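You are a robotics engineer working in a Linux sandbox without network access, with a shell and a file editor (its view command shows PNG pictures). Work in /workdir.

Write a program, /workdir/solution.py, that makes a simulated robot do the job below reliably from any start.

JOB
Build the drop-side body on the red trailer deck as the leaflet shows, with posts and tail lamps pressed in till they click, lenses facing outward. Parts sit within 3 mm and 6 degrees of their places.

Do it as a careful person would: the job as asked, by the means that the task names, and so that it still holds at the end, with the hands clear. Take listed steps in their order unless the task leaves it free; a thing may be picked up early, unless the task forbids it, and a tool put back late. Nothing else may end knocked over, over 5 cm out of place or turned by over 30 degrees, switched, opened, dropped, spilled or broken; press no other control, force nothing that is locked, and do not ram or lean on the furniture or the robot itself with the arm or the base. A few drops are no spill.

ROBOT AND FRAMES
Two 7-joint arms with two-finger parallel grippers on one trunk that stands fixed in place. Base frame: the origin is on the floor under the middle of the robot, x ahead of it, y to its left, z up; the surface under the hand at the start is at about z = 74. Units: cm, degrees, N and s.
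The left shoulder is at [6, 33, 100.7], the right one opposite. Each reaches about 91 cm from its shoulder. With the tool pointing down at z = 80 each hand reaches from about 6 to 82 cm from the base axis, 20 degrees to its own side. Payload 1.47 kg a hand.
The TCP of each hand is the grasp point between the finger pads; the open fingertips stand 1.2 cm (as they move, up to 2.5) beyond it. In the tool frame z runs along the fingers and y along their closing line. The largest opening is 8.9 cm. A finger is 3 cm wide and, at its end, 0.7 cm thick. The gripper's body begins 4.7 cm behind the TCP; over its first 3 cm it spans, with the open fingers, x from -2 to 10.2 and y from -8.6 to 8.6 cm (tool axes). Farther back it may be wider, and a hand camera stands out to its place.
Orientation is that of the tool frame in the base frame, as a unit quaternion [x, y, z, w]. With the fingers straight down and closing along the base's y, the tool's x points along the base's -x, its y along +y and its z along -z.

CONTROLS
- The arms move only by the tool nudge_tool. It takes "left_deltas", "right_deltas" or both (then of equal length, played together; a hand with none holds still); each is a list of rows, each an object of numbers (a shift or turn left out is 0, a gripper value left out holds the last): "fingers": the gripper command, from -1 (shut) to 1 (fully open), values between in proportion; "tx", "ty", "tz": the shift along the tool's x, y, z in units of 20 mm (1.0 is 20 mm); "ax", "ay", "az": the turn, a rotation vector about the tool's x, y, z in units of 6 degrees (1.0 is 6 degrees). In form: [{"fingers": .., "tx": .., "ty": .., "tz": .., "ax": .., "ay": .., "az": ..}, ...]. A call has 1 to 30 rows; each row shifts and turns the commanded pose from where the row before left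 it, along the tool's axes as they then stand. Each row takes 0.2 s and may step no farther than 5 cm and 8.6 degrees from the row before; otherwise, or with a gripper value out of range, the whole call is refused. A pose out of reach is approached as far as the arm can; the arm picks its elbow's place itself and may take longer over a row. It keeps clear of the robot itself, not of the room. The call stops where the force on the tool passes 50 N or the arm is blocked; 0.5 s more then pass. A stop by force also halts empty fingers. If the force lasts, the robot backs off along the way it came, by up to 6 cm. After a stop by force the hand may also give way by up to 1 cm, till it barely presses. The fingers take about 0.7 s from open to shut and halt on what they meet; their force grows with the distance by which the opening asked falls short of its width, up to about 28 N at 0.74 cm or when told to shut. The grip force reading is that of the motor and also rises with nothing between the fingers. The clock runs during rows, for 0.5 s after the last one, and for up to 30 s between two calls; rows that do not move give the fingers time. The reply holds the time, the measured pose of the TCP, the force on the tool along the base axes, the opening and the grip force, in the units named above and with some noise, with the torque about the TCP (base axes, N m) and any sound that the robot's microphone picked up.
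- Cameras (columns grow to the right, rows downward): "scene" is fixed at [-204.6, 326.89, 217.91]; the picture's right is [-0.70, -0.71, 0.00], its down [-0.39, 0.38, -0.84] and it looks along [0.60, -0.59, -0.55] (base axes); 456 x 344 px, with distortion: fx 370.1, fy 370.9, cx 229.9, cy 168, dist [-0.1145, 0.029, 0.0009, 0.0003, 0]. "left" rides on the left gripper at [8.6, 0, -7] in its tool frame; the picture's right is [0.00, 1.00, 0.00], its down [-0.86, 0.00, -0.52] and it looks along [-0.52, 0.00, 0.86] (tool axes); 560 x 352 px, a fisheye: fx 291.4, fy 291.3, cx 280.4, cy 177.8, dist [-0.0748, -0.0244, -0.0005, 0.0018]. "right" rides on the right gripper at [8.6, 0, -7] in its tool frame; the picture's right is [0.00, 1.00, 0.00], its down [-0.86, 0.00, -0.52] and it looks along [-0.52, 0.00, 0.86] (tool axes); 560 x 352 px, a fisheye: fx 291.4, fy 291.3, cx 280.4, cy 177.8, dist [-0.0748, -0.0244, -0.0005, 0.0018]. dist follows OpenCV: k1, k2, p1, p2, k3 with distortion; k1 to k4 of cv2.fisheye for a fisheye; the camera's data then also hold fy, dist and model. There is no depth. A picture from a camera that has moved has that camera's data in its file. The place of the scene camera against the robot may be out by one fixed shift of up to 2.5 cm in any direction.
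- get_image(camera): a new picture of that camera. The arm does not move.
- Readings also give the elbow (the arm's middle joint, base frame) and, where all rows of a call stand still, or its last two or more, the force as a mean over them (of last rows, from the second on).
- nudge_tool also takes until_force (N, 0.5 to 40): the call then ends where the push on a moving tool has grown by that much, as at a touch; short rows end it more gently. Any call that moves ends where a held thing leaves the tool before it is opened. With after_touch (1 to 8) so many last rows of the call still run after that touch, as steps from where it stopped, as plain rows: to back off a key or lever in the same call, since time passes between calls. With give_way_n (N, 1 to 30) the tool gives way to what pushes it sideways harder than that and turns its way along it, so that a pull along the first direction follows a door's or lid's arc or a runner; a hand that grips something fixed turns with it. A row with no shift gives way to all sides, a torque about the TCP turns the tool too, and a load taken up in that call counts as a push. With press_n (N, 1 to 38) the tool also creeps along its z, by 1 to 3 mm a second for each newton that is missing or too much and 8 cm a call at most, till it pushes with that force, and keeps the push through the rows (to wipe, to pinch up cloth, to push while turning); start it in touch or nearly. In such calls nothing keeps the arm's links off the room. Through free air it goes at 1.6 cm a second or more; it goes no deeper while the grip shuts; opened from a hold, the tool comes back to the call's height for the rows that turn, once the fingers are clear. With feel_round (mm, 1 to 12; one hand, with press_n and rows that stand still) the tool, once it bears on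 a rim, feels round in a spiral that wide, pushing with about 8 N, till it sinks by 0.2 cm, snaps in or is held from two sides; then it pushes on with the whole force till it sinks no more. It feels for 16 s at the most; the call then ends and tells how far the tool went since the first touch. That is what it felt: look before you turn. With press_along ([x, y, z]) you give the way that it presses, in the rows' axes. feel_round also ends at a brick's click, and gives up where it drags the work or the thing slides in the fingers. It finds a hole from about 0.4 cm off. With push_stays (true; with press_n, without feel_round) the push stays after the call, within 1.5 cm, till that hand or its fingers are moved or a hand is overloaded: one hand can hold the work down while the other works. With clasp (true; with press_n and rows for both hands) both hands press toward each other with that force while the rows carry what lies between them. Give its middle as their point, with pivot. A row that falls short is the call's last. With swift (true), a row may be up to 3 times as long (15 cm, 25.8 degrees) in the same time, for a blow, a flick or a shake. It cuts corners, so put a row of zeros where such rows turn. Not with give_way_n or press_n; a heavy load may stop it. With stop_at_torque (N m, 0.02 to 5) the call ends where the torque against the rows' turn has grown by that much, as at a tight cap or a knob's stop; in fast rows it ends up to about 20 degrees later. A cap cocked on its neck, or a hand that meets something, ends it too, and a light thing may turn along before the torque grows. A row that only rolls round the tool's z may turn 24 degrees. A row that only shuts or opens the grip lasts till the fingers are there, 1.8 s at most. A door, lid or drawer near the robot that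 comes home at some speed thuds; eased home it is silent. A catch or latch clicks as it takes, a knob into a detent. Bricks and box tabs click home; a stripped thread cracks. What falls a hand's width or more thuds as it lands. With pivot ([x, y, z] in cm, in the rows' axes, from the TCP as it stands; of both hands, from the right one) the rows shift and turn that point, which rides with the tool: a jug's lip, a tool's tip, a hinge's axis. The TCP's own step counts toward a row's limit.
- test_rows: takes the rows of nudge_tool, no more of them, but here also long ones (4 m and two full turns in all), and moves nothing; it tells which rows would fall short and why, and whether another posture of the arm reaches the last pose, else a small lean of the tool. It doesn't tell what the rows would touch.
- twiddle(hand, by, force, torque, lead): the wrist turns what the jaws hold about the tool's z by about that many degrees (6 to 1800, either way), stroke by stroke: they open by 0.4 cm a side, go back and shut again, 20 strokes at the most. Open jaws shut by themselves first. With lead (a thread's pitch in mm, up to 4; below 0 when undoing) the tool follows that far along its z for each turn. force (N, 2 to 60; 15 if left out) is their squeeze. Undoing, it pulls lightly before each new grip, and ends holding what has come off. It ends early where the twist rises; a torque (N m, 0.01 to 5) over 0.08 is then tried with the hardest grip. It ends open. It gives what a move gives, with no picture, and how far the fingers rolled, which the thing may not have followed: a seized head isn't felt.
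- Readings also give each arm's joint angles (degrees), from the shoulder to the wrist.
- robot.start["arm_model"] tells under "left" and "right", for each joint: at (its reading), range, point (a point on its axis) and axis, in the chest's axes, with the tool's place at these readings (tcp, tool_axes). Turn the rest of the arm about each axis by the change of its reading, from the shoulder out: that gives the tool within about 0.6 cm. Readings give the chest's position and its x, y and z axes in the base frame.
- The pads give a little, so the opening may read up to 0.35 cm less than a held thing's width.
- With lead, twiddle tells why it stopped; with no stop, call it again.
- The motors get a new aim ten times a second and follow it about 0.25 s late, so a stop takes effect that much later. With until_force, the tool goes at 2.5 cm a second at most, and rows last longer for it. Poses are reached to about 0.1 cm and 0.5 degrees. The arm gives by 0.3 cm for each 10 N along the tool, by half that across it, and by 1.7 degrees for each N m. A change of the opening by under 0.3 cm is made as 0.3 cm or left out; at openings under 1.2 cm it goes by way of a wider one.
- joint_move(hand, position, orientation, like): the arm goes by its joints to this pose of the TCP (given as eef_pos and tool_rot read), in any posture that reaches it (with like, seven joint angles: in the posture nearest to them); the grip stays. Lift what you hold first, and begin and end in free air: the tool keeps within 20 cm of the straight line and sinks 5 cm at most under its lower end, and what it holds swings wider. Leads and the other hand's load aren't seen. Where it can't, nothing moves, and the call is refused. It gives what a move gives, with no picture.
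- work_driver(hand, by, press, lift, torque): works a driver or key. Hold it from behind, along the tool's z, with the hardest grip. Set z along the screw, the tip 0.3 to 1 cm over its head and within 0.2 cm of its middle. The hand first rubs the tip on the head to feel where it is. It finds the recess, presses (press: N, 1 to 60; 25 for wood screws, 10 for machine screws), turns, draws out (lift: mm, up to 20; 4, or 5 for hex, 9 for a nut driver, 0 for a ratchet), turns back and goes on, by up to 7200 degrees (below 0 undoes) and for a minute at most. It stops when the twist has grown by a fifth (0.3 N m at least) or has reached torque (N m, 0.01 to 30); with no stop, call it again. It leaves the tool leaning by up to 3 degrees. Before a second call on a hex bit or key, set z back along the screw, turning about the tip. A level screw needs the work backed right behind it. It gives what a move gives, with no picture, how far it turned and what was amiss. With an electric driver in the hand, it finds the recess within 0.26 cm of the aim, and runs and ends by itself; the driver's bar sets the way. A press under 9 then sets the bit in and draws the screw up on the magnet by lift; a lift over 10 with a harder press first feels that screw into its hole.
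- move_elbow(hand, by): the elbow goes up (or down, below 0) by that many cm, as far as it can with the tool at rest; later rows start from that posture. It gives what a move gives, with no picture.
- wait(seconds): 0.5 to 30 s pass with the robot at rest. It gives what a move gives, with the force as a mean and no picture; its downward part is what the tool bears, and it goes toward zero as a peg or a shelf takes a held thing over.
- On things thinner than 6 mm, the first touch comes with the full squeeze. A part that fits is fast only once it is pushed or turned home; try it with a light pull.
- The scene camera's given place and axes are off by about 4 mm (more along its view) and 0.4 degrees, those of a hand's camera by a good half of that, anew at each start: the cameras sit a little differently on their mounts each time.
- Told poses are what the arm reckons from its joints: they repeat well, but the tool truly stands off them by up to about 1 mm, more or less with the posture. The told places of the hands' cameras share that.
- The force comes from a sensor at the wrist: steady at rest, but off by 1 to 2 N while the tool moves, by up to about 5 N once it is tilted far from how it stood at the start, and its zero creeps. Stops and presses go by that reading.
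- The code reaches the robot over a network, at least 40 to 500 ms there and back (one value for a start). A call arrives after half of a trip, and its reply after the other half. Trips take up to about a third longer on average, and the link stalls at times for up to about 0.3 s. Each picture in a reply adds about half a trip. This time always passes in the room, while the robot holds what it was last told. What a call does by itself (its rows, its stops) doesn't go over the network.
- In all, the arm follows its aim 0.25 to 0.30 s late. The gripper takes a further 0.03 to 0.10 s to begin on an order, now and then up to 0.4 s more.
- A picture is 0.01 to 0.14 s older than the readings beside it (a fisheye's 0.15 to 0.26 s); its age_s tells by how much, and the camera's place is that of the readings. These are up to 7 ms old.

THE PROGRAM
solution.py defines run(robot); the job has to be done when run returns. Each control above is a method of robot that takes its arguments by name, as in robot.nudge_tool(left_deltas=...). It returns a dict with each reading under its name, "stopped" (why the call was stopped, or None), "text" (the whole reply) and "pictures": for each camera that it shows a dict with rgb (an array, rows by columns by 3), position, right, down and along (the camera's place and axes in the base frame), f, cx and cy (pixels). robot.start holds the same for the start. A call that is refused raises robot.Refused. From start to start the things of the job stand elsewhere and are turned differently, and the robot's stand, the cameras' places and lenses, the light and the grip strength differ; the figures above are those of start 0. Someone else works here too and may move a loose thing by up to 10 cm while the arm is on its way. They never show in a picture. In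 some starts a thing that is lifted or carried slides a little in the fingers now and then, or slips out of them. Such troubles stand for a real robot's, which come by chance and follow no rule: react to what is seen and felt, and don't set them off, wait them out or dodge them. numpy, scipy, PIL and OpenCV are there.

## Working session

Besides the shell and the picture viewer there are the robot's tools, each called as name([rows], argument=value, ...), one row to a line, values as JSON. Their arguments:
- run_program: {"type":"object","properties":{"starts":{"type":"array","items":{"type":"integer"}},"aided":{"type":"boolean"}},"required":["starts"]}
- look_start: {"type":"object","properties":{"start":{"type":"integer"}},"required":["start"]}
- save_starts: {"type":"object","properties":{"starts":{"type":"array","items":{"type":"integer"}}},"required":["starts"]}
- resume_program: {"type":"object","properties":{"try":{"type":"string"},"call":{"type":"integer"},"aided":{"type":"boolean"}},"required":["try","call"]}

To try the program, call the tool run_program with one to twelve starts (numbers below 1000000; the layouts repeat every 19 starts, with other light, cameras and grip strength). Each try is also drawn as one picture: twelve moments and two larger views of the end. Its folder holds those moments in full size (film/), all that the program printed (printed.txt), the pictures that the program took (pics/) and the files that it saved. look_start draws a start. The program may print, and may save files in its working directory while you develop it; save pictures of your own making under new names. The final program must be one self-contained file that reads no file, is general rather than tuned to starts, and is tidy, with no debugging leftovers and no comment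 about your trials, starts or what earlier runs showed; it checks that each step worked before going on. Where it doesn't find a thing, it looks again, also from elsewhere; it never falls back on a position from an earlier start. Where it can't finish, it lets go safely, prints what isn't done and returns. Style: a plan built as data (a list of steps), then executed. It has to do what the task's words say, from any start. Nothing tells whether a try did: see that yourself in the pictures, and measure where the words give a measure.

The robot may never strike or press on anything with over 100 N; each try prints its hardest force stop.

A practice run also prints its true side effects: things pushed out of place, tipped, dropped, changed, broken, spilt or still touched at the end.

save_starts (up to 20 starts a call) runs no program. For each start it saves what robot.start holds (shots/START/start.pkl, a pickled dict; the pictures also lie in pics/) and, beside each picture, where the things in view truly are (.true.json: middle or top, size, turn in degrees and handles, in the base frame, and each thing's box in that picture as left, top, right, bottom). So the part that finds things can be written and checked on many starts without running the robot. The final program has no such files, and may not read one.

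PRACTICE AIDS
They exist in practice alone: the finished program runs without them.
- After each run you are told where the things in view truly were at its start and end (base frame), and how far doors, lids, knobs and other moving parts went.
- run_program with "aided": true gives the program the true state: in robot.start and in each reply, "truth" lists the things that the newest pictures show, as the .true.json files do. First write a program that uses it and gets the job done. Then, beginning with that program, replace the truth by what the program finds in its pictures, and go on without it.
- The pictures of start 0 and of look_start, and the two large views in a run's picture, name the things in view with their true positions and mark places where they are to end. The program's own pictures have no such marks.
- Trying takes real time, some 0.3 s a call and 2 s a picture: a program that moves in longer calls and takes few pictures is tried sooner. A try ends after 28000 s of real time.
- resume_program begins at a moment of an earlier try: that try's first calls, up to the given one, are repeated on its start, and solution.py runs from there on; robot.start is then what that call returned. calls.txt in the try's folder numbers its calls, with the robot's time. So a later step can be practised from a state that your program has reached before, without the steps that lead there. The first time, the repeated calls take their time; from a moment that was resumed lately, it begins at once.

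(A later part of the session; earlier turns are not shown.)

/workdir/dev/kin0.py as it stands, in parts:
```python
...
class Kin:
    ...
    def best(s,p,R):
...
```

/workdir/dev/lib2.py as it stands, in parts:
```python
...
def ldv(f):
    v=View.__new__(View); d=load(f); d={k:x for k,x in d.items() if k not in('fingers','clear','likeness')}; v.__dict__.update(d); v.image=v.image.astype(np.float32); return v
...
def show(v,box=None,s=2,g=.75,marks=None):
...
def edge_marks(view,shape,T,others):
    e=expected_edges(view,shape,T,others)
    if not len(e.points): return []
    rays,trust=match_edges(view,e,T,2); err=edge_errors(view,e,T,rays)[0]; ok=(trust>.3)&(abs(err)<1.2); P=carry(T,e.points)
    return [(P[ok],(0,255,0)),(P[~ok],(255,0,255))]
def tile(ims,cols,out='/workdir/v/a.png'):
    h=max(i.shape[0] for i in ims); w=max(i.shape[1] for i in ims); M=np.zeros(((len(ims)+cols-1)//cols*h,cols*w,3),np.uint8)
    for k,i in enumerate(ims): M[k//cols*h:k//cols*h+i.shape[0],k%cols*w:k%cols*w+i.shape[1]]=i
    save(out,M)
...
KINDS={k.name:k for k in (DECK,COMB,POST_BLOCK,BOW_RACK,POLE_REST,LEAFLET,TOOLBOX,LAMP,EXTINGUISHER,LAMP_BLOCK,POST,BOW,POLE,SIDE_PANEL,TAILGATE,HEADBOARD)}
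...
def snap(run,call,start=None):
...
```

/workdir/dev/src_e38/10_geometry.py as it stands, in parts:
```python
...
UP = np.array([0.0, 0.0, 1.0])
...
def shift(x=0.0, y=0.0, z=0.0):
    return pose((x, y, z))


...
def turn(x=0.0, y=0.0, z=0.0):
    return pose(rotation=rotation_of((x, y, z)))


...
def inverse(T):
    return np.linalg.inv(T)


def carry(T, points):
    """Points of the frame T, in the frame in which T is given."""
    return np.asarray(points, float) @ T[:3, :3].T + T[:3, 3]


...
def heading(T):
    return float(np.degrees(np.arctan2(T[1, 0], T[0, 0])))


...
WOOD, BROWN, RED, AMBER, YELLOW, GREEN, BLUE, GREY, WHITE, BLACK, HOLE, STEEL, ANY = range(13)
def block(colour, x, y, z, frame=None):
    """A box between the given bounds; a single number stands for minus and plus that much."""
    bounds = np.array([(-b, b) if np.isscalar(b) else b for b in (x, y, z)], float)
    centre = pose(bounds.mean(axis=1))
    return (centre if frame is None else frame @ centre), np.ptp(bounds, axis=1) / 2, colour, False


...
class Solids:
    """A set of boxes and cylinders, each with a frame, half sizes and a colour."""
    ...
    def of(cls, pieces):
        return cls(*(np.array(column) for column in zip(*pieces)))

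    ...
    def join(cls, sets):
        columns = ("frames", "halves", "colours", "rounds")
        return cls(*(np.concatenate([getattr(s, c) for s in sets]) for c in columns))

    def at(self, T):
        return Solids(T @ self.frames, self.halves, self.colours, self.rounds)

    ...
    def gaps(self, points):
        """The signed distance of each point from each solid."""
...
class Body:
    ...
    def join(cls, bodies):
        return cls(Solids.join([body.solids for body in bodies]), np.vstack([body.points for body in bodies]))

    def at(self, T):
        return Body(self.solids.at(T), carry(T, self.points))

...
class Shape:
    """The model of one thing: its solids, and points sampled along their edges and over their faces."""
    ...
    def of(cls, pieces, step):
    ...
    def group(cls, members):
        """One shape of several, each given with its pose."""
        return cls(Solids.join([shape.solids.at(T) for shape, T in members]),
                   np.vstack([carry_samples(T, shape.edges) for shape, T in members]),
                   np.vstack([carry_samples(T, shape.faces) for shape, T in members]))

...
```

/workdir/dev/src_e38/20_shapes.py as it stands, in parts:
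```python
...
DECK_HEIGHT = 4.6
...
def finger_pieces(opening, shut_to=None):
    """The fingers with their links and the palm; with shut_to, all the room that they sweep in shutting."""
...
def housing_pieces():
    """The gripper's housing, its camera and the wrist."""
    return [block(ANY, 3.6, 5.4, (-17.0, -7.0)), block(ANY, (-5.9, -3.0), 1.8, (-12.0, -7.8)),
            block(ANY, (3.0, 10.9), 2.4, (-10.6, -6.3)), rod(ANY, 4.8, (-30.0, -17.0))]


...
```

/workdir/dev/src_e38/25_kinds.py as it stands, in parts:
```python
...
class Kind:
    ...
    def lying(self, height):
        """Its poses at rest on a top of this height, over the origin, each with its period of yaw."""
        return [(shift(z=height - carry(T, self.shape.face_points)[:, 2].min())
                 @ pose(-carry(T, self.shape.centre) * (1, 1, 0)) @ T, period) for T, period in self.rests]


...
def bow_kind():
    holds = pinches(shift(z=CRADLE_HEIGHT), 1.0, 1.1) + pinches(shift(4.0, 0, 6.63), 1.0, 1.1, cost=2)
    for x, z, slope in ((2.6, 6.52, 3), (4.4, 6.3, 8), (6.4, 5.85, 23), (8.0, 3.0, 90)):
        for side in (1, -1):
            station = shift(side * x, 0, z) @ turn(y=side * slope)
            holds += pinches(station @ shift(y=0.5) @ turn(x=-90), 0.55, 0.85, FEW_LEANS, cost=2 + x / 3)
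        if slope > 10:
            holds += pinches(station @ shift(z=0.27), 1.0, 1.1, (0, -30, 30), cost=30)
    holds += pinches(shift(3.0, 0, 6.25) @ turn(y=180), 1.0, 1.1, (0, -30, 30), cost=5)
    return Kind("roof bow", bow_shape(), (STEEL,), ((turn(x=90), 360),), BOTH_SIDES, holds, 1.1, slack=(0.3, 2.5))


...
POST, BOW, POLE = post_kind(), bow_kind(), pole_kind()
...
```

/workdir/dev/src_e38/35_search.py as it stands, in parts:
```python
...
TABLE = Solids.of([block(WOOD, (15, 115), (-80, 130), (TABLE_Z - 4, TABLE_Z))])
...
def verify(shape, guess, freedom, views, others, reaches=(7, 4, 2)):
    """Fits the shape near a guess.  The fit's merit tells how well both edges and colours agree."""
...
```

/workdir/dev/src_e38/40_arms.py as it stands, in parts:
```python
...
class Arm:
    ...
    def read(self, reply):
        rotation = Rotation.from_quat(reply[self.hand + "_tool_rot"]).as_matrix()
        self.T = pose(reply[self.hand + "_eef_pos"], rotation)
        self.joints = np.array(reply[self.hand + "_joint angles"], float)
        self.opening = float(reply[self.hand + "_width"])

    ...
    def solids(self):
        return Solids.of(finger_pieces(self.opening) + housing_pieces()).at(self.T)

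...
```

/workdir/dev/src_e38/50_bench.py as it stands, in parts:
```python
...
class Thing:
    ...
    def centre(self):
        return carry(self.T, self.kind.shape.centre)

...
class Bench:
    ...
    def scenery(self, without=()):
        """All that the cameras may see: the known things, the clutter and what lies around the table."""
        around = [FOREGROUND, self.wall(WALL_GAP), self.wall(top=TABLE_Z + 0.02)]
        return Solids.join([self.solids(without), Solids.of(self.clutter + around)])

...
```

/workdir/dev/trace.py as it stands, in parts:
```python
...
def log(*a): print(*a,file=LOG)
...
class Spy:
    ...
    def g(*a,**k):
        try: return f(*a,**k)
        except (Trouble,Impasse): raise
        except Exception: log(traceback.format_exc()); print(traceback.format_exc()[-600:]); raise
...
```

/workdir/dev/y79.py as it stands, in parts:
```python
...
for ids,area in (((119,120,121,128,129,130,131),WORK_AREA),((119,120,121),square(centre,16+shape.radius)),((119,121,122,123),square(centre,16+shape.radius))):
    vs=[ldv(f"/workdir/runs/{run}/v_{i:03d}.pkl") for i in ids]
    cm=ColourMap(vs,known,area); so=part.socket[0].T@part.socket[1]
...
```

View /workdir/v/b.png

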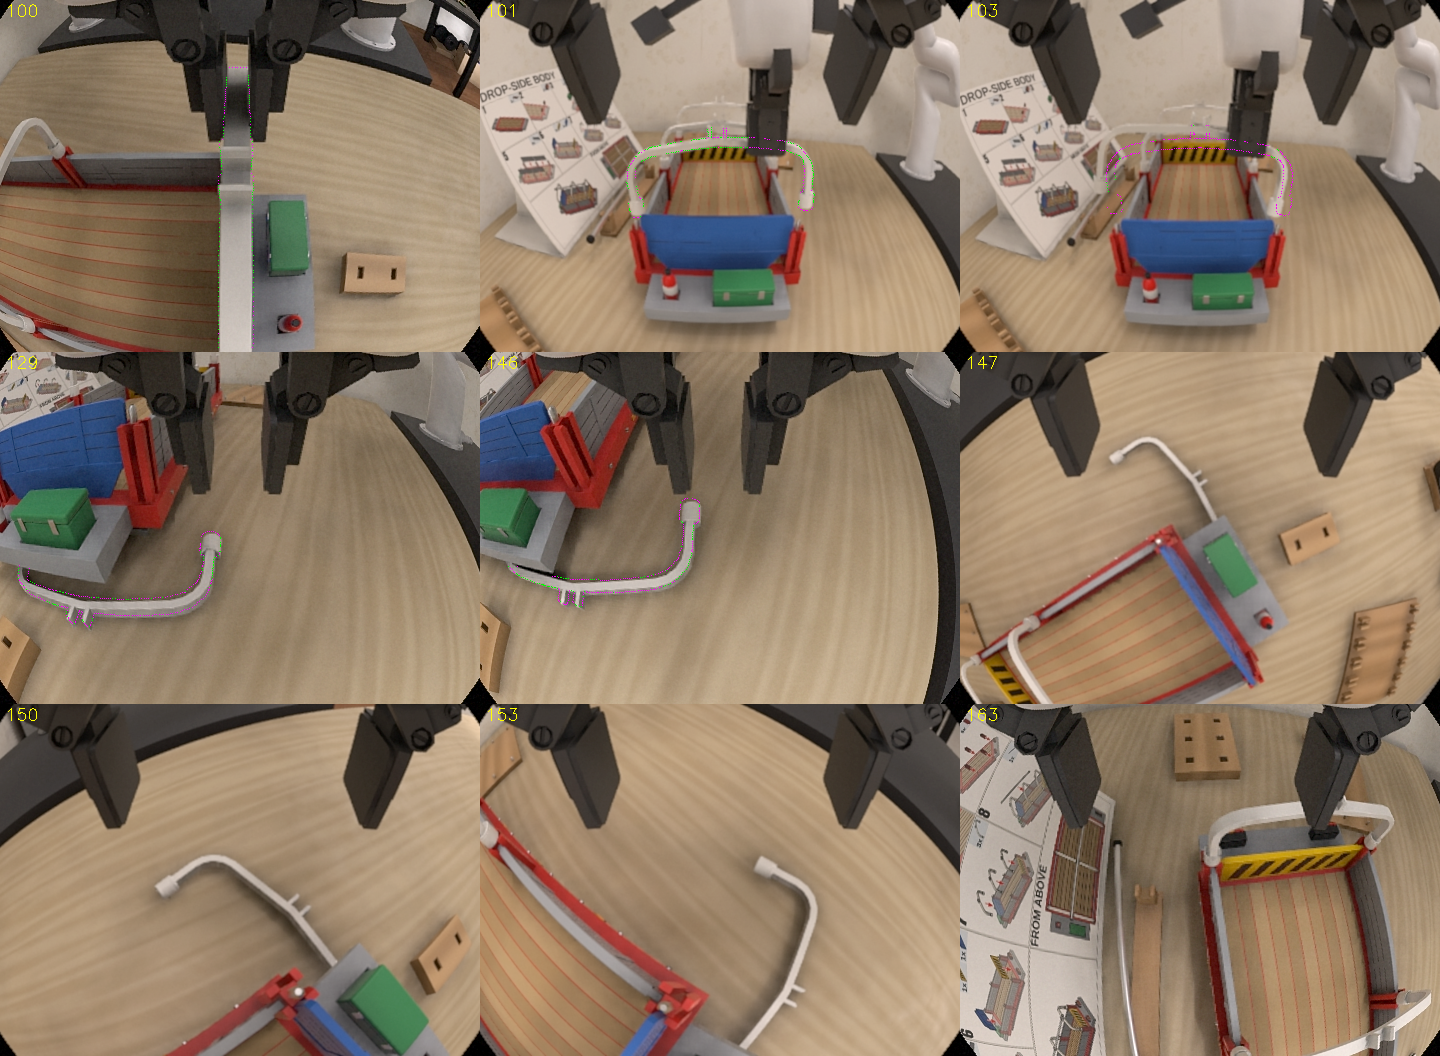

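View /workdir/v/a.png

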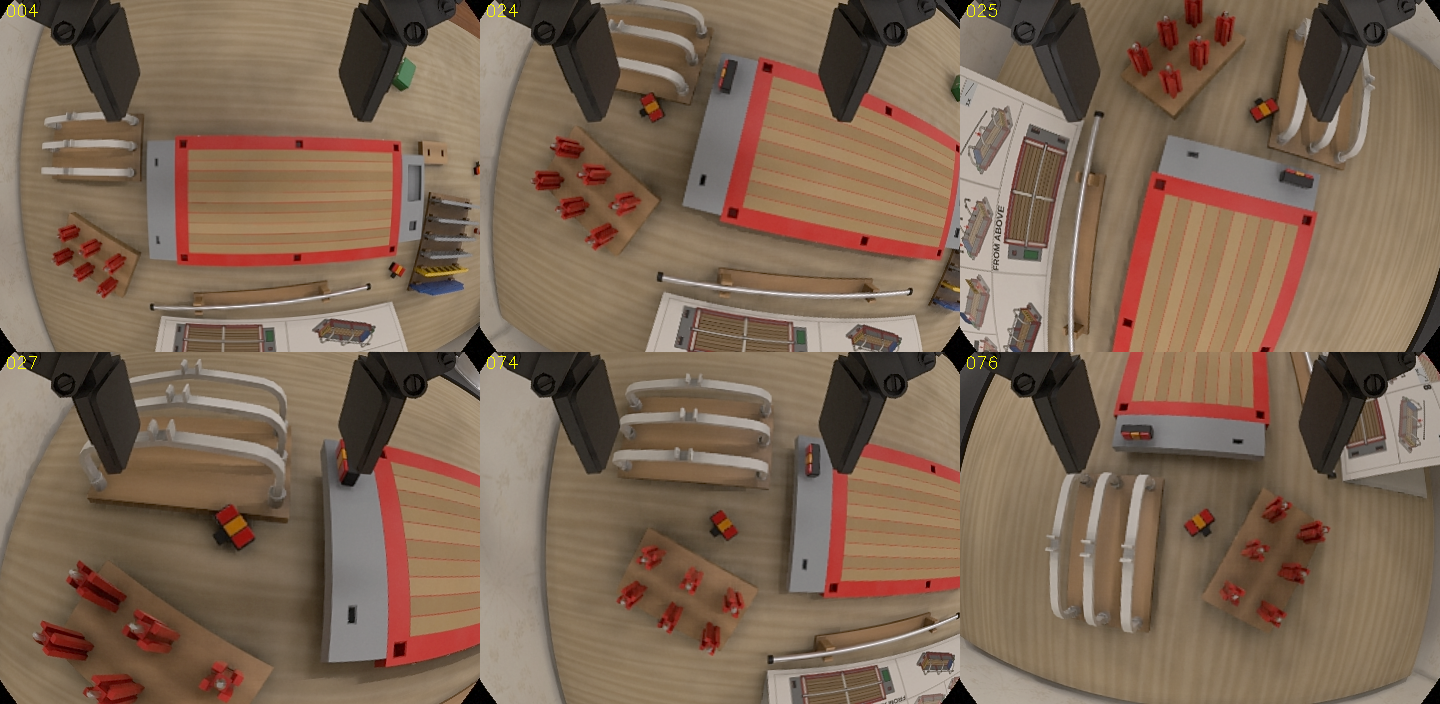

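```bash
cd /workdir/dev; sed -n 1,274p ../src/35_search.py
```

```text
# ---------------------------------------------------------------- finding things

TABLE = Solids.of([block(WOOD, (15, 115), (-80, 130), (TABLE_Z - 4, TABLE_Z))])
FOREGROUND = block(ANY, (-60, 27), (-80, 130), (TABLE_Z - 4, TABLE_Z + 0.02))
WORK_AREA = np.array([(26.0, -66.0), (100.0, 60.0)])
KIT_WIDTH = 98.0  # the stretch of the table, from its right end on, that holds only this kit
WALL_GAP = 2.0  # the widest that the gap between that end and the wall gets
CELL = 0.4
LOOK_ALIKES = {WOOD: (), AMBER: (AMBER, YELLOW, RED), BLACK: (BLACK, HOLE),
               GREY: (GREY, STEEL), STEEL: (GREY, STEEL)}


class ColourMap:
    """What a set of views shows on level planes, leaving out known things: how well each place agrees with a colour."""

    def __init__(self, views, known, area):
        self.views, self.known = views, known
        self.grid = np.stack(np.meshgrid(*(np.arange(low, high, CELL) for low, high in area.T)), axis=-1)
        self.renders = [view.render(known) for view in views]
        self.planes, self.layers = {}, {}

    def _plane(self, height):
        """For each view: where it shows the places of this plane, and how well."""
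        points = np.dstack([self.grid, np.full(self.grid.shape[:2], height)])
        for view, (ranges, colours) in zip(self.views, self.renders):
            pixels, inside = view.pixels(points)
            pixels, span = pixels.astype(np.float32), np.linalg.norm(points - view.eye, axis=2)
            nearest = cv2.erode(np.where(colours == WOOD, np.float32(1e4), ranges), np.ones((5, 5)))
            clear = cv2.remap(nearest, pixels, None, cv2.INTER_NEAREST) > span
            yield pixels, (inside * clear * (40 / span) ** 3).astype(np.float32)

    def layer(self, colour, height, witnesses=1):
        """The map of one colour on one plane, faded where fewer views than witnesses show the place."""
        height = round(height * 2) / 2
        if (colour, height) not in self.layers:
            if height not in self.planes:
                self.planes = {height: list(self._plane(height))}
            total, weights, count = 0.0, 0.05, 0
            for view, (ranges, colours), (pixels, weight) in zip(self.views, self.renders, self.planes[height]):
                explained = np.isin(colours, (ANY, WHITE) + LOOK_ALIKES.get(colour, (colour,))) & (ranges < 1e3)
                open_pixels = cv2.erode((~explained).astype(np.float32), np.ones((5, 5)))
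                weight = weight * cv2.remap(open_pixels, pixels, None, cv2.INTER_NEAREST)
                total = total + weight * cv2.remap(view.likeness(colour), pixels, None, cv2.INTER_LINEAR)
                weights, count = weights + weight, count + (weight > 0).astype(np.uint8)
            self.layers[colour, height] = total / weights, count
        agreement, count = self.layers[colour, height]
        return agreement * np.minimum(count / np.float32(witnesses), 1)


def stencils(shape, rest, colours):
    """For each telling colour, at two heights: where on that plane the shape shows the colour."""
    solids, faces = shape.solids.at(rest), carry(rest, shape.face_points)
    size = int(np.ceil((np.linalg.norm(faces[:, :2], axis=1).max() + 2.0) / CELL))
    grid = np.stack(np.meshgrid(*[np.arange(-size, size + 1) * CELL] * 2), axis=-1).reshape(-1, 2)
    eyes = [np.array([0, 0, 45.0])] + [carry(turn(z=a), (18, 0, 45)) for a in range(0, 360, 60)]
    for colour in [colour for colour in colours if colour in shape.face_colours] or [BROWN]:
        for height in {round(2 * h) / 2 for h in np.percentile(faces[shape.face_colours == colour, 2], (50, 85))}:
            points = np.c_[grid, np.full(len(grid), height)]
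            seen = [solids.cast(eye + rest[:3, 3] * UP, unit(points - eye - rest[:3, 3] * UP))[1] for eye in eyes]
            share = np.mean(np.array(seen) == colour, axis=0).reshape(2 * size + 1, -1).astype(np.float32)
            if share.max() > 0.3:
                inner = share ** 2
                ring = cv2.dilate((share > 0.4 * share.max()).astype(np.float32), np.ones((7, 7))) * (1 - share) ** 3
                yield colour, height, inner.sum(), inner / inner.sum() - 0.8 * ring / ring.sum()


def likely_poses(colour_map, shape, rest, colours, period, count):
    """The most promising poses of a shape that lies as in rest, at any place and heading."""
    tints, heights, areas, kernels = zip(*stencils(shape, rest, colours))
    layers, size = list(map(colour_map.layer, tints, heights)), len(kernels[0])
    step = min(20.0, np.degrees(1.0 / (CELL * size / 2 - 1.6)))
    found = []
    for yaw in np.linspace(0, period, max(1, int(np.ceil(period / step))), endpoint=False):
        warp = cv2.getRotationMatrix2D((size // 2, size // 2), -yaw, 1)
        scores = [cv2.filter2D(layer, -1, cv2.warpAffine(kernel, warp, (size, size)), borderType=cv2.BORDER_CONSTANT)
                  for layer, kernel in zip(layers, kernels)]
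        score = np.exp(np.average(np.log(np.maximum(scores, 0) + 0.05), axis=0, weights=np.sqrt(areas))) - 0.05
        rows, columns = np.nonzero((score >= cv2.dilate(score, np.ones((5, 5)))) & (score > 0.04))
        found += [(score[r, c], yaw, colour_map.grid[r, c]) for r, c in zip(rows, columns)]
    chosen = []
    for score, yaw, place in sorted(found, key=lambda entry: -entry[0])[:3000]:
        nearby = [(np.linalg.norm(place - p), abs((yaw - y + period / 2) % period - period / 2))
                  for _, y, p in chosen if np.linalg.norm(place - p) < 3.0]
        if len(nearby) < 3 and all(gap > 1.5 or turned > 2.5 * step for gap, turned in nearby):
            chosen.append((score, yaw, place))
        if len(chosen) == count:
            break
    return [(score, shift(*place) @ turn(z=yaw) @ rest) for score, yaw, place in chosen]


def tumbled_poses(colour_map, shape, colours, count=5, swarm=1500):
    """The most promising poses of a shape that may lean in any way: a swarm of poses climbs toward its colours."""
    heights, chance = TABLE_Z + np.arange(-0.5, 22, 0.5), np.random.default_rng(0)
    volume = np.array([[colour_map.layer(colour, height, 2) for colour in colours] for height in heights]) ** 2
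    volume = np.concatenate([volume, volume.max(axis=1, keepdims=True)], axis=1).transpose(1, 3, 2, 0)
    origin, cell = np.r_[colour_map.grid[0, 0], heights[0]], np.array([CELL, CELL, 0.5])
    taken = colour_map.known.fill(origin, cell, volume.shape[1:])
    volume[:-1, taken], volume[-1, taken] = -1, 0
    inner = chance.choice(np.nonzero(np.isin(shape.face_colours, colours))[0], 70)
    outer = shape.face_points + shape.face_normals
    points = np.vstack([shape.face_points[inner], chance.choice(outer[shape.solids.gaps(outer).min(axis=0) > 0.9], 50)])
    points -= shape.centre
    tints = [colours.index(colour) for colour in shape.face_colours[inner]] + [-1] * 50
    weights = np.r_[np.full(70, 1 / 70), np.full(50, -0.7 / 50)]
    levers = np.sqrt((points ** 2).sum(axis=1).mean() - (points ** 2).mean(axis=0))

    def worth(places, turns):
        cells = np.rint((points @ np.swapaxes(turns, 1, 2) + places[:, None] - origin) / cell).astype(int)
        x, y, z = np.clip(cells, 0, np.array(volume.shape[1:]) - 1).T
        return volume[tints, x.T, y.T, z.T] @ weights

    odds = volume[-1].ravel().astype(float) ** 4 + 1e-12
    seeds = np.transpose(np.unravel_index(chance.choice(len(odds), swarm, p=odds / odds.sum()), volume.shape[1:]))
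    turns = Rotation.from_quat(chance.normal(size=(swarm, 4))).as_matrix()
    places = origin + seeds * cell - (turns @ chance.choice(points[:70], swarm)[..., None])[..., 0]
    scores = worth(places, turns)
    for stride in np.geomspace(1.2, 0.08, 120):
        steps = stride * chance.normal(size=(swarm, 6)) * (chance.random((swarm, 6)) < 0.6)
        new_places = places + (turns @ steps[:, :3, None])[..., 0]
        new_turns = turns @ Rotation.from_rotvec(steps[:, 3:] / levers).as_matrix()
        new_scores = worth(new_places, new_turns)
        better = new_scores > scores
        places[better], turns[better], scores[better] = new_places[better], new_turns[better], new_scores[better]
    chosen = []
    for i in np.argsort(-scores)[:300]:
        T = pose(places[i], turns[i]) @ pose(-shape.centre)
        apart = (shape.solids.at(other).gaps(carry(T, shape.face_points[inner])).min(axis=0).mean() for other in chosen)
        if len(chosen) < count and all(gap > 0.2 for gap in apart):
            chosen.append(T)
    return chosen


def tipped_poses(colour_map, shape, T, count=4, swarm=4000):
    """The most promising poses of a shape that has tipped out of the pose T about one of its lowest points."""
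    chance, points = np.random.default_rng(0), carry(T, shape.face_points)
    feet = chance.choice(points[points[:, 2] < points[:, 2].min() + 0.1], swarm)
    turns = Rotation.from_rotvec(chance.normal(0, 0.25, (swarm, 3))).as_matrix()
    probes = chance.choice(len(points), 60)
    places = (points[probes] - feet[:, None]) @ np.swapaxes(turns, 1, 2) + feet[:, None]
    worth = sum(view.agreement(shape.face_colours[probes], view.pixels(places)[0]).mean(axis=1)
                for view in best_views(colour_map.views, points.mean(axis=0), 4))
    tips = (pose(feet[i], turns[i]) @ pose(-feet[i]) for i in np.argsort(-np.atleast_1d(worth))[:200])
    possible = (tip @ T for tip in tips if not colour_map.known.meet(carry(tip, points), -0.5))
    return list(itertools.islice(possible, count))


def colour_agreement(shape, T, sights):
    """How well the faces of a shape show their colours, and how many cm2 of them are in sight."""
    total = area = 0.0
    for view, others in sights:
        points, eye = carry(T, shape.face_points), view.eye
        pixels, inside = view.pixels(points)
        rays = unit(points - eye)
        facing = -(rays * (shape.face_normals @ T[:3, :3].T)).sum(axis=1)
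        keep = inside & (facing > 0.1) & (shape.face_colours != ANY)
        keep &= np.arange(len(keep)) % (1 + keep.sum() // 400) == 0
        met = Solids.join([shape.solids.at(T), others]).cast(eye, rays[keep])[0]
        keep[keep] = met > np.linalg.norm(points[keep] - eye, axis=1) - 0.05
        weights = (facing * shape.face_areas)[keep]
        total += float(weights @ view.agreement(shape.face_colours[keep], pixels[keep]))
        area += float(weights.sum())
    return total / (area + 1e-6), area


def uprightness(kind, T, sights):
    """Above 0 if a panel's dark markings lie as they should at this pose, below 0 if it is upside down."""
    lines = np.array([(x, 0.3, z + aside)
                      for x in np.linspace(-6, 6, 61) for z in kind.marks for aside in (-0.3, 0, 0.3)])
    contrasts = []
    for view, others in sights:
        eye = view.eye
        front = T @ BOTH_SIDES[int(carry(inverse(T), eye)[1] < 0)]
        points = np.array([carry(front, lines), carry(front @ UPSIDE_DOWN, lines)])
        (pixels, inside), rays = view.pixels(points), points - eye
        free = others.cast(eye, unit(rays).reshape(-1, 3))[0].reshape(2, -1) > np.linalg.norm(rays, axis=2) - 0.1
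        clear = (inside & free & (unit(rays) @ front[:3, 1] < -0.45)).reshape(2, -1, 3).all(axis=(0, 2))
        shades = view.shades(pixels)
        contrasts += list(((shades[0] - shades[1]).reshape(-1, 3) @ (0.5, -1, 0.5))[clear])
    return np.sum(contrasts) / (len(contrasts) + 30)


def cap_offset(T, view, others):
    """How far along the pole its dark end caps lie from where this pose has them; 0 if the view does not tell."""
    offsets, eye, worth = np.arange(-5, 5.01, 0.1), view.eye, 0.0
    near_side = 0.3 * unit(carry(inverse(T), eye) * (0, 1, 1))
    for end in (-1, 1):
        points = carry(T, (offsets[:, None] + end * np.array([16.7, 17.55, 18.5]))[..., None] * (1, 0, 0) + near_side)
        (pixels, inside), rays = view.pixels(points), points - eye
        free = others.cast(eye, unit(rays).reshape(-1, 3))[0].reshape(-1, 3) > np.linalg.norm(rays, axis=2) - 0.3
        clear = (inside & free & (np.abs(unit(rays) @ T[:3, 0]) < 0.85)).all(axis=1)
        inner, cap, outer = view.shades(pixels).T
        worth += clear * np.maximum(np.minimum(inner, outer) - cap, 0) * view.agreement(STEEL, pixels[:, 0])
    peak = np.maximum(worth - 0.4 * worth.max(), 0) * (np.abs(offsets - offsets[worth.argmax()]) < 1)
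    return np.average(offsets, weights=peak) if worth.max() > 0.3 else 0.0


def best_views(views, point, count):
    """The views that show this point largest."""
    def worth(view):
        off_centre = np.linalg.norm((view.pixels(point)[0] - view.centre) / view.focal)
        return (1.3 - off_centre ** 2) / np.linalg.norm(point - view.eye)
    return sorted((view for view in views if view.shows(point)), key=worth, reverse=True)[:count]


def level_pivot(shape, T):
    """A frame in the middle of the shape whose axes are those of the base."""
    return pose(shape.centre, T[:3, :3].T)


def verify(shape, guess, freedom, views, others, reaches=(7, 4, 2)):
    """Fits the shape near a guess.  The fit's merit tells how well both edges and colours agree."""
    pivot = level_pivot(shape, guess)
    sights = [(view, Solids.join([others, view.fingers])) for view in best_views(views, (guess @ pivot)[:3, 3], 4)]
    fit = fit_shape(shape, guess, freedom, sights, reaches, pivot)
    fit.merit = fit.support * colour_agreement(shape, fit.T, sights)[0] * min(1.0, fit.amount / 8) if sights else 0.0
    return fit


def tumbled_fits(colour_map, shape, colours, hints):
    """Fits of a shape that may lean in any way, best first.  Its colours leave open which way round it lies."""
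    def fit(T, reaches, looseness=1.0):
        freedom = looseness * np.array([0.4, 0.4, 0.4, 8, 8, 8])
        return verify(shape, T, freedom, colour_map.views, colour_map.known, reaches)

    def is_borne(fit):
        """Whether it sinks into nothing, and touches more than the steep face of the leaflet."""
        gaps = colour_map.known.gaps(carry(fit.T, shape.body.points))
        return gaps.min() > -0.5 and gaps[colour_map.known.colours != WHITE].min() < 0.5

    def best_first(fits):
        return sorted(filter(is_borne, fits), key=lambda fit: -fit.merit)

    centre, chance = pose(shape.centre), np.random.default_rng(0)
    flips = [centre @ flip @ inverse(centre) for flip in (np.eye(4), turn(x=180), turn(y=180), turn(z=180))]
    rough = [fit(T @ flip, (5, 3)) for T in tumbled_poses(colour_map, shape, colours) for flip in flips]
    rough += [fit(T, (5, 3)) for T in hints]
    fits = best_first(fit(best.T, (4, 3, 2)) for best in sorted(rough, key=lambda fit: -fit.merit)[:4])
    for edge in chance.integers(len(shape.edges), size=40 * bool(fits)):  # tips the best about one of its edges
        point, way = shape.edge_points[edge], shape.edge_ways[edge]
        hinge = pose(point + chance.normal(0, 0.5) * way, rotation_of(chance.uniform(-55, 55) * way)) @ pose(-point)
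        if not colour_map.known.meet(carry(fits[0].T @ hinge, shape.body.points), -1.0):
            fits[:1] = best_first([fits[0], fit(fits[0].T @ hinge, (9, 5, 3, 2), 2.0)])[:1]
    return fits


def lies_level(shape, T, known):
    """Whether one level top bears nearly all of the shape at this pose."""
    footprint = carry(T, shape.body.points)
    footprint[:, 2] = footprint[:, 2].min()
    below, above = (known.gaps(footprint + rise * UP).min(axis=0) for rise in (-0.3, 0.45))
    return ((below < 0) & (above > -0.3)).mean() > 0.9


def search(colour_map, shape, rests, colours, tries=8, tumbled=False, socket=None):
    """Fits of a shape, best first.  rests lists how it may lie, with the yaw after which that looks the same.

    If it may have tumbled, it may also lean in any way, or have tipped out of its pose in a socket.
    """
    fits = []
    for rest, period in rests:
        seeds = likely_poses(colour_map, shape, rest, colours, period, tries)
        fits += [verify(shape, T, (0.6, 0.6, 0.06, 0.3, 0.3, 8), colour_map.views, colour_map.known)
                 for score, T in seeds if score > 0.4 * seeds[0][0]]
    fits = [fit for fit in fits if not colour_map.known.meet(carry(fit.T, shape.face_points) + 0.6 * UP, -0.45)]
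    if tumbled:
        hints = [fit.T for fit in sorted(fits, key=lambda fit: -fit.merit)[:2]]
        hints += [] if socket is None else tipped_poses(colour_map, shape, socket)
        fits = [fit if lies_level(shape, fit.T, colour_map.known) else fit.doubted(0.8) for fit in fits]
        fits += [fit.doubted(0.85) for fit in tumbled_fits(colour_map, shape, colours, hints)]
    return sorted(fits, key=lambda fit: -fit.merit)
```

```bash
cd /workdir/dev; cat > y83.py <<'E'
from lib2 import *
run='/workdir/runs/048_start125'
ims=[]
for i,nxt in ((101,102),(103,None)):
    v=ldv(f'{run}/v_{i:03d}.pkl')
    T=[T for n,T,p in v.things if n=='roof bow' and p=='Arm'][0]
    o=Solids.join([TABLE,v.fingers]+[KINDS[n].shape.solids.at(t) for n,t,p in v.things if t is not T]+[Solids.of(finger_pieces(v.partner[1])+housing_pieces()).at(v.partner[0])])
    ims.append(show(v,(150,110,400,260),3,g=1.3)); ims.append(show(v,(150,110,400,260),3,g=1.3,marks=edge_marks(v,BOW.shape,T,o)))
tile(ims,2)
E
OMP_NUM_THREADS=1 python y83.py; grep -n "def bow_shape" -A22 ../src/20_shapes.py; grep -n "def deck_shape" -B14 -A22 ../src/20_shapes.py
```

```text
50:def bow_shape():
51-    outline = [(0, 6.65), (3.0, 6.5), (5.8, 6.1), (7.0, 5.6), (7.75, 4.7), (8.0, 3.6), (8.0, 1.3)]
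52-    pieces = []
53-    for side in BOTH_SIDES:
54-        for (x0, z0), (x1, z1) in zip(outline, outline[1:]):
55-            slope = np.degrees(np.arctan2(z0 - z1, x1 - x0))
56-            pieces.append(block(STEEL, (-0.05, np.hypot(x1 - x0, z1 - z0) + 0.05), 0.5, 0.27,
57-                                side @ shift(x0, 0, z0) @ turn(y=slope)))
58-        pieces += [rod(STEEL, 0.7, (0, 1.3), side @ shift(8.0)), block(STEEL, (0.5, 0.75), 0.5, (6.85, 8.0), side)]
59-    return Shape.of(pieces, 0.15)
60-
61-
62-def pole_shape():
63-    return Shape.of([rod(STEEL, 0.41, 17.3, ALONG_X)]
64-                    + [rod(BLACK, 0.56, (17.3, 17.8), side @ ALONG_X) for side in BOTH_SIDES], 0.2)
65-
66-
67-def lamp_shape():
68-    lenses = [block(colour, (0.5, 0.7), 0.48, (0.06, 1.56), shift(0, y))
69-              for colour, y in ((RED, -1.05), (AMBER, 0), (RED, 1.05))]
70-    return Shape.of(lenses + [block(BLACK, 0.5, 1.7, (0, 1.62)), block(BLACK, 0.19, 0.5, (-1.02, 0))], 0.1)
71-
72-
14-BOTH_SIDES = (np.eye(4), turn(z=180))
15-UPSIDE_DOWN = shift(z=4.6) @ turn(y=180)  # of a panel
16-
17-
18-def ledge_pieces():
19-    """The front ledge with its two pockets, and the rear one with its two slots."""
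20-    rims = [((-22.18, -21.45), 7.0), ((-18.45, -17.05), 7.0), ((-21.45, -18.45), (-7.0, -5.32)),
21-            ((-21.45, -18.45), (0.52, 3.75)), ((-21.45, -18.45), (5.3, 7.0)),
22-            ((-21.45, -20.75), (3.75, 5.3)), ((-19.2, -18.45), (3.75, 5.3))]
23-    return ([block(GREY, x, y, (-POCKET_DEPTH, 0)) for x, y in rims]
24-            + [block(GREY, (-22.18, -17.05), 7.0, (-1.75, -POCKET_DEPTH)), block(GREY, (17.05, 21.18), 8.5, (-1.75, 0))]
25-            + [block(HOLE, 0.24, 0.55, (0, 0.012), shift(x, y)) for x, y in LAMP_SLOTS])
26-
27-
28:def deck_shape():
29-    return Shape.of([block(RED, 17.05, 9.08, (-1.75, 0)), block(WOOD, 15.2, 7.19, (0, 0.012)),
30-                     block(ANY, 16.0, 6.0, (-DECK_HEIGHT, -1.75))] + ledge_pieces()
31-                    + [block(HOLE, 0.49, 0.49, (0, 0.012), shift(x, y)) for x, y in POST_HOLES], 0.2)
32-
33-
34-def post_shape():
35-    ribs = [block(RED, 0.27, 0.27, (0, POST_HEIGHT), shift(x, y)) for x in (-0.53, 0.53) for y in (-0.53, 0.53)]
36-    return Shape.of(ribs + [block(RED, 0.38, 0.38, (0, POST_HEIGHT)), block(RED, 0.42, 0.42, (-1.1, 0)),
37-                            block(RED, 0.33, 0.33, (-1.3, -1.1)), rod(STEEL, 0.25, (POST_HEIGHT, 6.2))], 0.12)
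38-
39-
40-def panel_shape(colour, crest=False, stripes=False):
41-    pieces = [block(colour, 6.9, 0.3, (0, 4.6)), block(colour, 7.55, 0.2, (0, 4.6))]
42-    if crest:
43-        pieces.append(block(colour, 5.45, 0.23, (4.6, 6.8)))
44-        slope = shift(6.2, 0, 5.7) @ turn(y=-34.3)
45-        pieces += [block(colour, (-0.7, 0), 0.23, 1.3, side @ slope) for side in BOTH_SIDES]
46-    painted = Shape.of(pieces + stripes * [block(ANY, 6.4, 0.31, (0.5, 4.1))], 0.2)
47-    return Shape(painted.solids, Shape.of(pieces, 0.2).edges, painted.faces)
48-
49-
50-def bow_shape():
```

View /workdir/v/a.png

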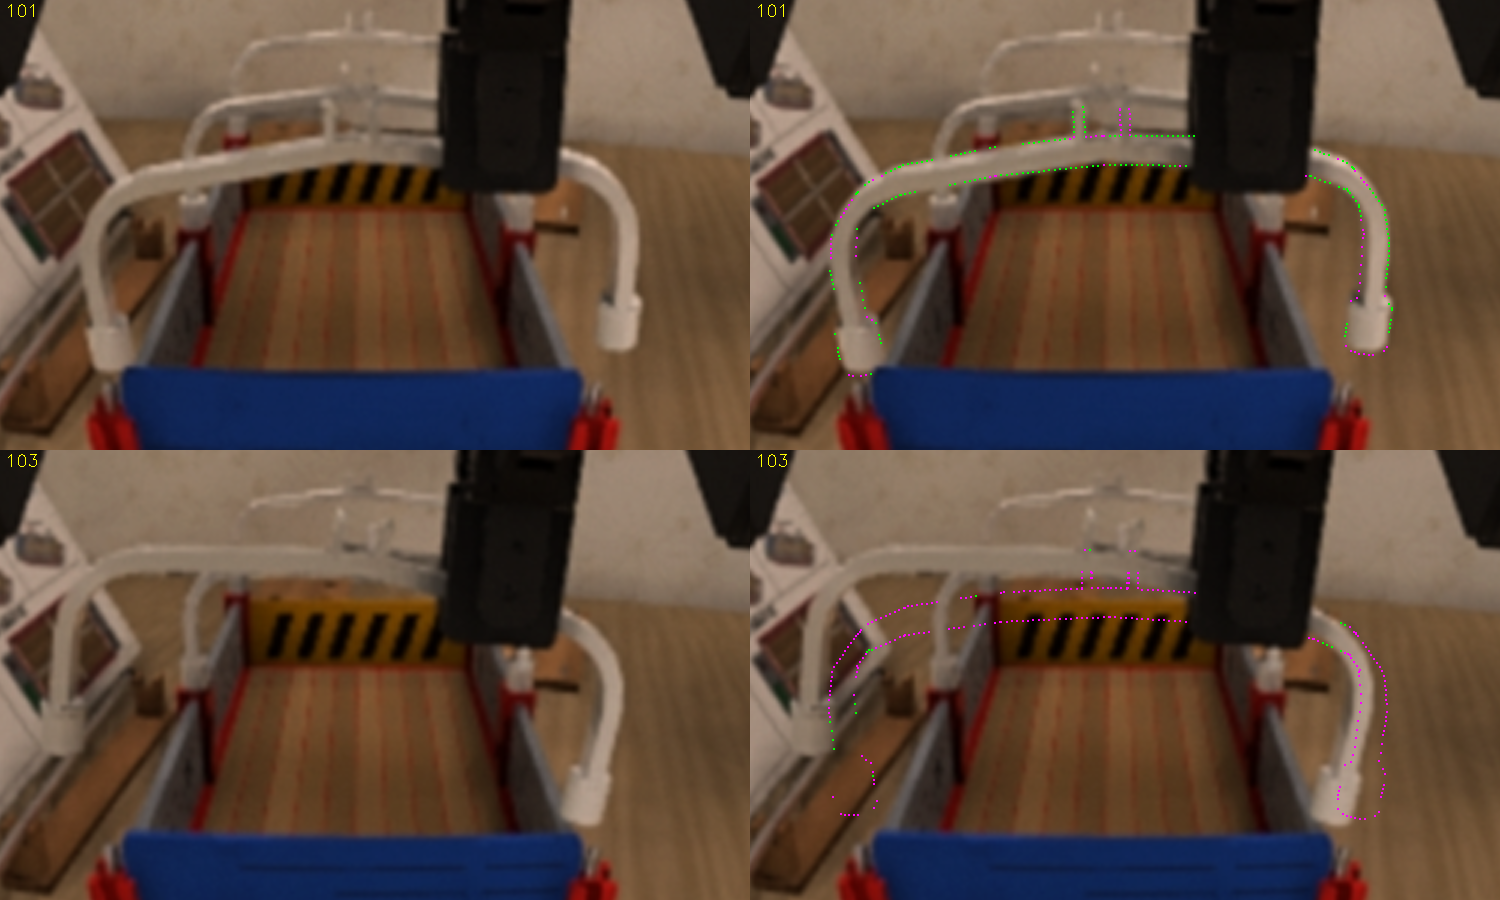

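```bash
cd /workdir/dev; cat > y84.py <<'E'
from lib2 import *
run='048_start125'
B=snap(run,706); b=B.bench; part=[t for t in b.things if t.lost][0]; shape=part.kind.shape
known=b.scenery(without=[part]); centre=np.r_[part.centre[:2],76]
vs=[ldv(f"/workdir/runs/{run}/v_{i:03d}.pkl") for i in (147,148,149,150,151)]
rest=BOW.lying(74)[0][0]; best=[]
for yaw in (13,193):
    f=verify(shape,shift(43.5,14.9)@turn(z=yaw)@rest,(0.6,0.6,0.06,0.3,0.3,8),vs,known); print(yaw,f.merit,f.support,carry(f.T,shape.centre),heading(f.T),known.gaps(carry(f.T,shape.face_points)+.6*UP).min()); best.append(f)
f=max(best,key=lambda f:f.merit); P=carry(f.T,shape.face_points); g=known.gaps(P+.6*UP); print(carry(inverse(b.deck.T),P[g.min(0).argmin()]), known.colours[g.min(1).argmin()],known.halves[g.min(1).argmin()],known.frames[g.min(1).argmin()][:3,3])
tile([show(v,(40,0,520,352),1.3,marks=[(carry(f.T,shape.edge_points),(255,0,0)),(carry(b.deck.T,Shape.of([block(ANY,16,6,(-DECK_HEIGHT,-1.75))],.3).edge_points),(0,255,255))]) for v in vs[:4]],2)
E
OMP_NUM_THREADS=1 python y84.py; cat > y85.py <<'E'
import glob,re,collections
C=collections.defaultdict(collections.Counter)
for d in sorted(glob.glob('/workdir/runs/0[34]*_start*')):
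    try: L=open(d+'/log.txt').read().split('\n')
    except: continue
    if any('FORCED' in l for l in L) or '044_' in d: continue
    cur=None
    def fin():
        if cur and cur['ins']: 
            C[cur['k']][('felt' if cur['felt'] else 'free',cur['end'])]+=1
            if cur['k'] in('roof bow','ridge pole') and (cur['felt'] and cur['k']=='roof bow' or cur['end']!='ok'): print(d[-13:],cur)
    for l in L:
        if re.match(r'[A-Z]{3,} ',l) or l.startswith('== ') :
            fin(); cur=dict(k=re.match(r'SEAT (.*?) (left|right)',l).group(1),felt=0,ins=[],end='ok') if l.startswith('SEAT') else None
        elif cur:
            if 'slide p8' in l: cur['felt']+=1
            elif 'inserted' in l: cur['ins'].append(l[11:])
            elif 'TROUBLE' in l and 'clear way' not in l: cur['end']=l.split(cur['k'])[-1].strip()
for k,c in C.items(): print(k,dict(c))
E
python y85.py | cut -c1-260
```

```text
13 0.01206458441536001 0.05501515244579715 [43.71 14.3  74.65] 13.114476296575532 0.20186182613518722
193 0.7007425050463278 0.7519461283795837 [43.56 14.66 74.62] -167.72297466085777 -1.0852526916438787
[-14.92  -4.43  -3.5 ] 12 [16.    6.    1.42] [58.7  -1.56 75.29]
s/032_start56 {'k': 'roof bow', 'felt': 1, 'ins': ['True [-0.38 0.12 0.01]'], 'end': 'ok'}
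s/033_start62 {'k': 'roof bow', 'felt': 1, 'ins': ['True [-0.10 -0.18 0.15]'], 'end': 'ok'}
s/033_start65 {'k': 'ridge pole', 'felt': 0, 'ins': ['True [0.11 0.01 0.00]'], 'end': 'does not sit right'}
s/033_start70 {'k': 'roof bow', 'felt': 1, 'ins': ['False [-0.67 0.06 0.73]', 'True [0.01 0.08 0.03]'], 'end': 'ok'}
s/036_start17 {'k': 'roof bow', 'felt': 1, 'ins': ['True [-0.01 -0.20 0.03]'], 'end': 'ok'}
s/037_start74 {'k': 'roof bow', 'felt': 1, 'ins': ['True [0.23 -0.41 0.03]'], 'end': 'ok'}
s/039_start88 {'k': 'ridge pole', 'felt': 0, 'ins': ['True [0.05 0.04 -0.06]'], 'end': 'does not sit right'}
s/039_start90 {'k': 'roof bow', 'felt': 1, 'ins': ['True [-0.01 0.07 0.02]'], 'end': 'ok'}
s/039_start91 {'k': 'roof bow', 'felt': 1, 'ins': ['True [0.02 -0.08 -0.12]'], 'end': 'ok'}
s/039_start92 {'k': 'roof bow', 'felt': 1, 'ins': ['True [-0.08 0.13 0.03]'], 'end': 'ok'}
s/039_start94 {'k': 'roof bow', 'felt': 1, 'ins': ['True [-0.51 -0.12 0.00]'], 'end': 'ok'}
s/041_start87 {'k': 'ridge pole', 'felt': 0, 'ins': ['True [0.06 -0.09 -0.15]'], 'end': 'does not sit right'}
/042_start104 {'k': 'roof bow', 'felt': 1, 'ins': ['True [0.05 0.34 -0.10]'], 'end': 'ok'}
/043_start108 {'k': 'roof bow', 'felt': 1, 'ins': ['True [-0.17 0.43 -0.05]'], 'end': 'ok'}
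/043_start108 {'k': 'roof bow', 'felt': 1, 'ins': ['True [-0.10 -0.06 0.04]'], 'end': 'ok'}
/043_start111 {'k': 'roof bow', 'felt': 1, 'ins': ['True [0.16 -0.09 0.03]'], 'end': 'ok'}
/043_start112 {'k': 'ridge pole', 'felt': 0, 'ins': ['True [0.09 -0.04 0.03]'], 'end': 'does not sit right'}
/045_start116 {'k': 'ridge pole', 'felt': 0, 'ins': ['True [0.07 -0.04 0.08]'], 'end': 'does not sit right'}
/046_start122 {'k': 'ridge pole', 'felt': 0, 'ins': ['True [0.13 -0.03 -0.00]'], 'end': 'does not sit right'}
/048_start125 {'k': 'roof bow', 'felt': 3, 'ins': ['False [-0.71 -1.05 0.25]', 'True [0.42 0.13 -0.14]'], 'end': 'is not in its place'}
/048_start131 {'k': 'ridge pole', 'felt': 0, 'ins': ['True [0.13 0.01 0.25]'], 'end': 'does not sit right'}
/048_start131 {'k': 'ridge pole', 'felt': 0, 'ins': ['True [0.08 0.01 0.05]'], 'end': 'does not sit right'}
tail lamp {('felt', 'ok'): 132, ('free', 'ok'): 23, ('free', 'is not in its place'): 1}
fire extinguisher {('free', 'ok'): 69, ('felt', 'ok'): 10}
toolbox {('free', 'ok'): 52, ('felt', 'ok'): 28}
post {('free', 'ok'): 140, ('felt', 'ok'): 326, ('felt', 'TROUBLE the deck was not where it had been'): 1}
side panel {('free', 'ok'): 282, ('felt', 'ok'): 36, ('felt', 'does not sit right'): 2, ('free', 'does not sit right'): 1}
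tailgate {('free', 'ok'): 62, ('felt', 'ok'): 16, ('felt', 'TROUBLE the left hand met something on its way'): 1, ('felt', 'is not in its place'): 2}
headboard {('free', ''): 1, ('free', 'ok'): 61, ('felt', 'ok'): 14}
roof bow {('free', 'ok'): 216, ('felt', 'ok'): 13, ('felt', 'is not in its place'): 1}
ridge pole {('free', 'ok'): 73, ('free', 'does not sit right'): 8, ('felt', 'ok'): 1}
```

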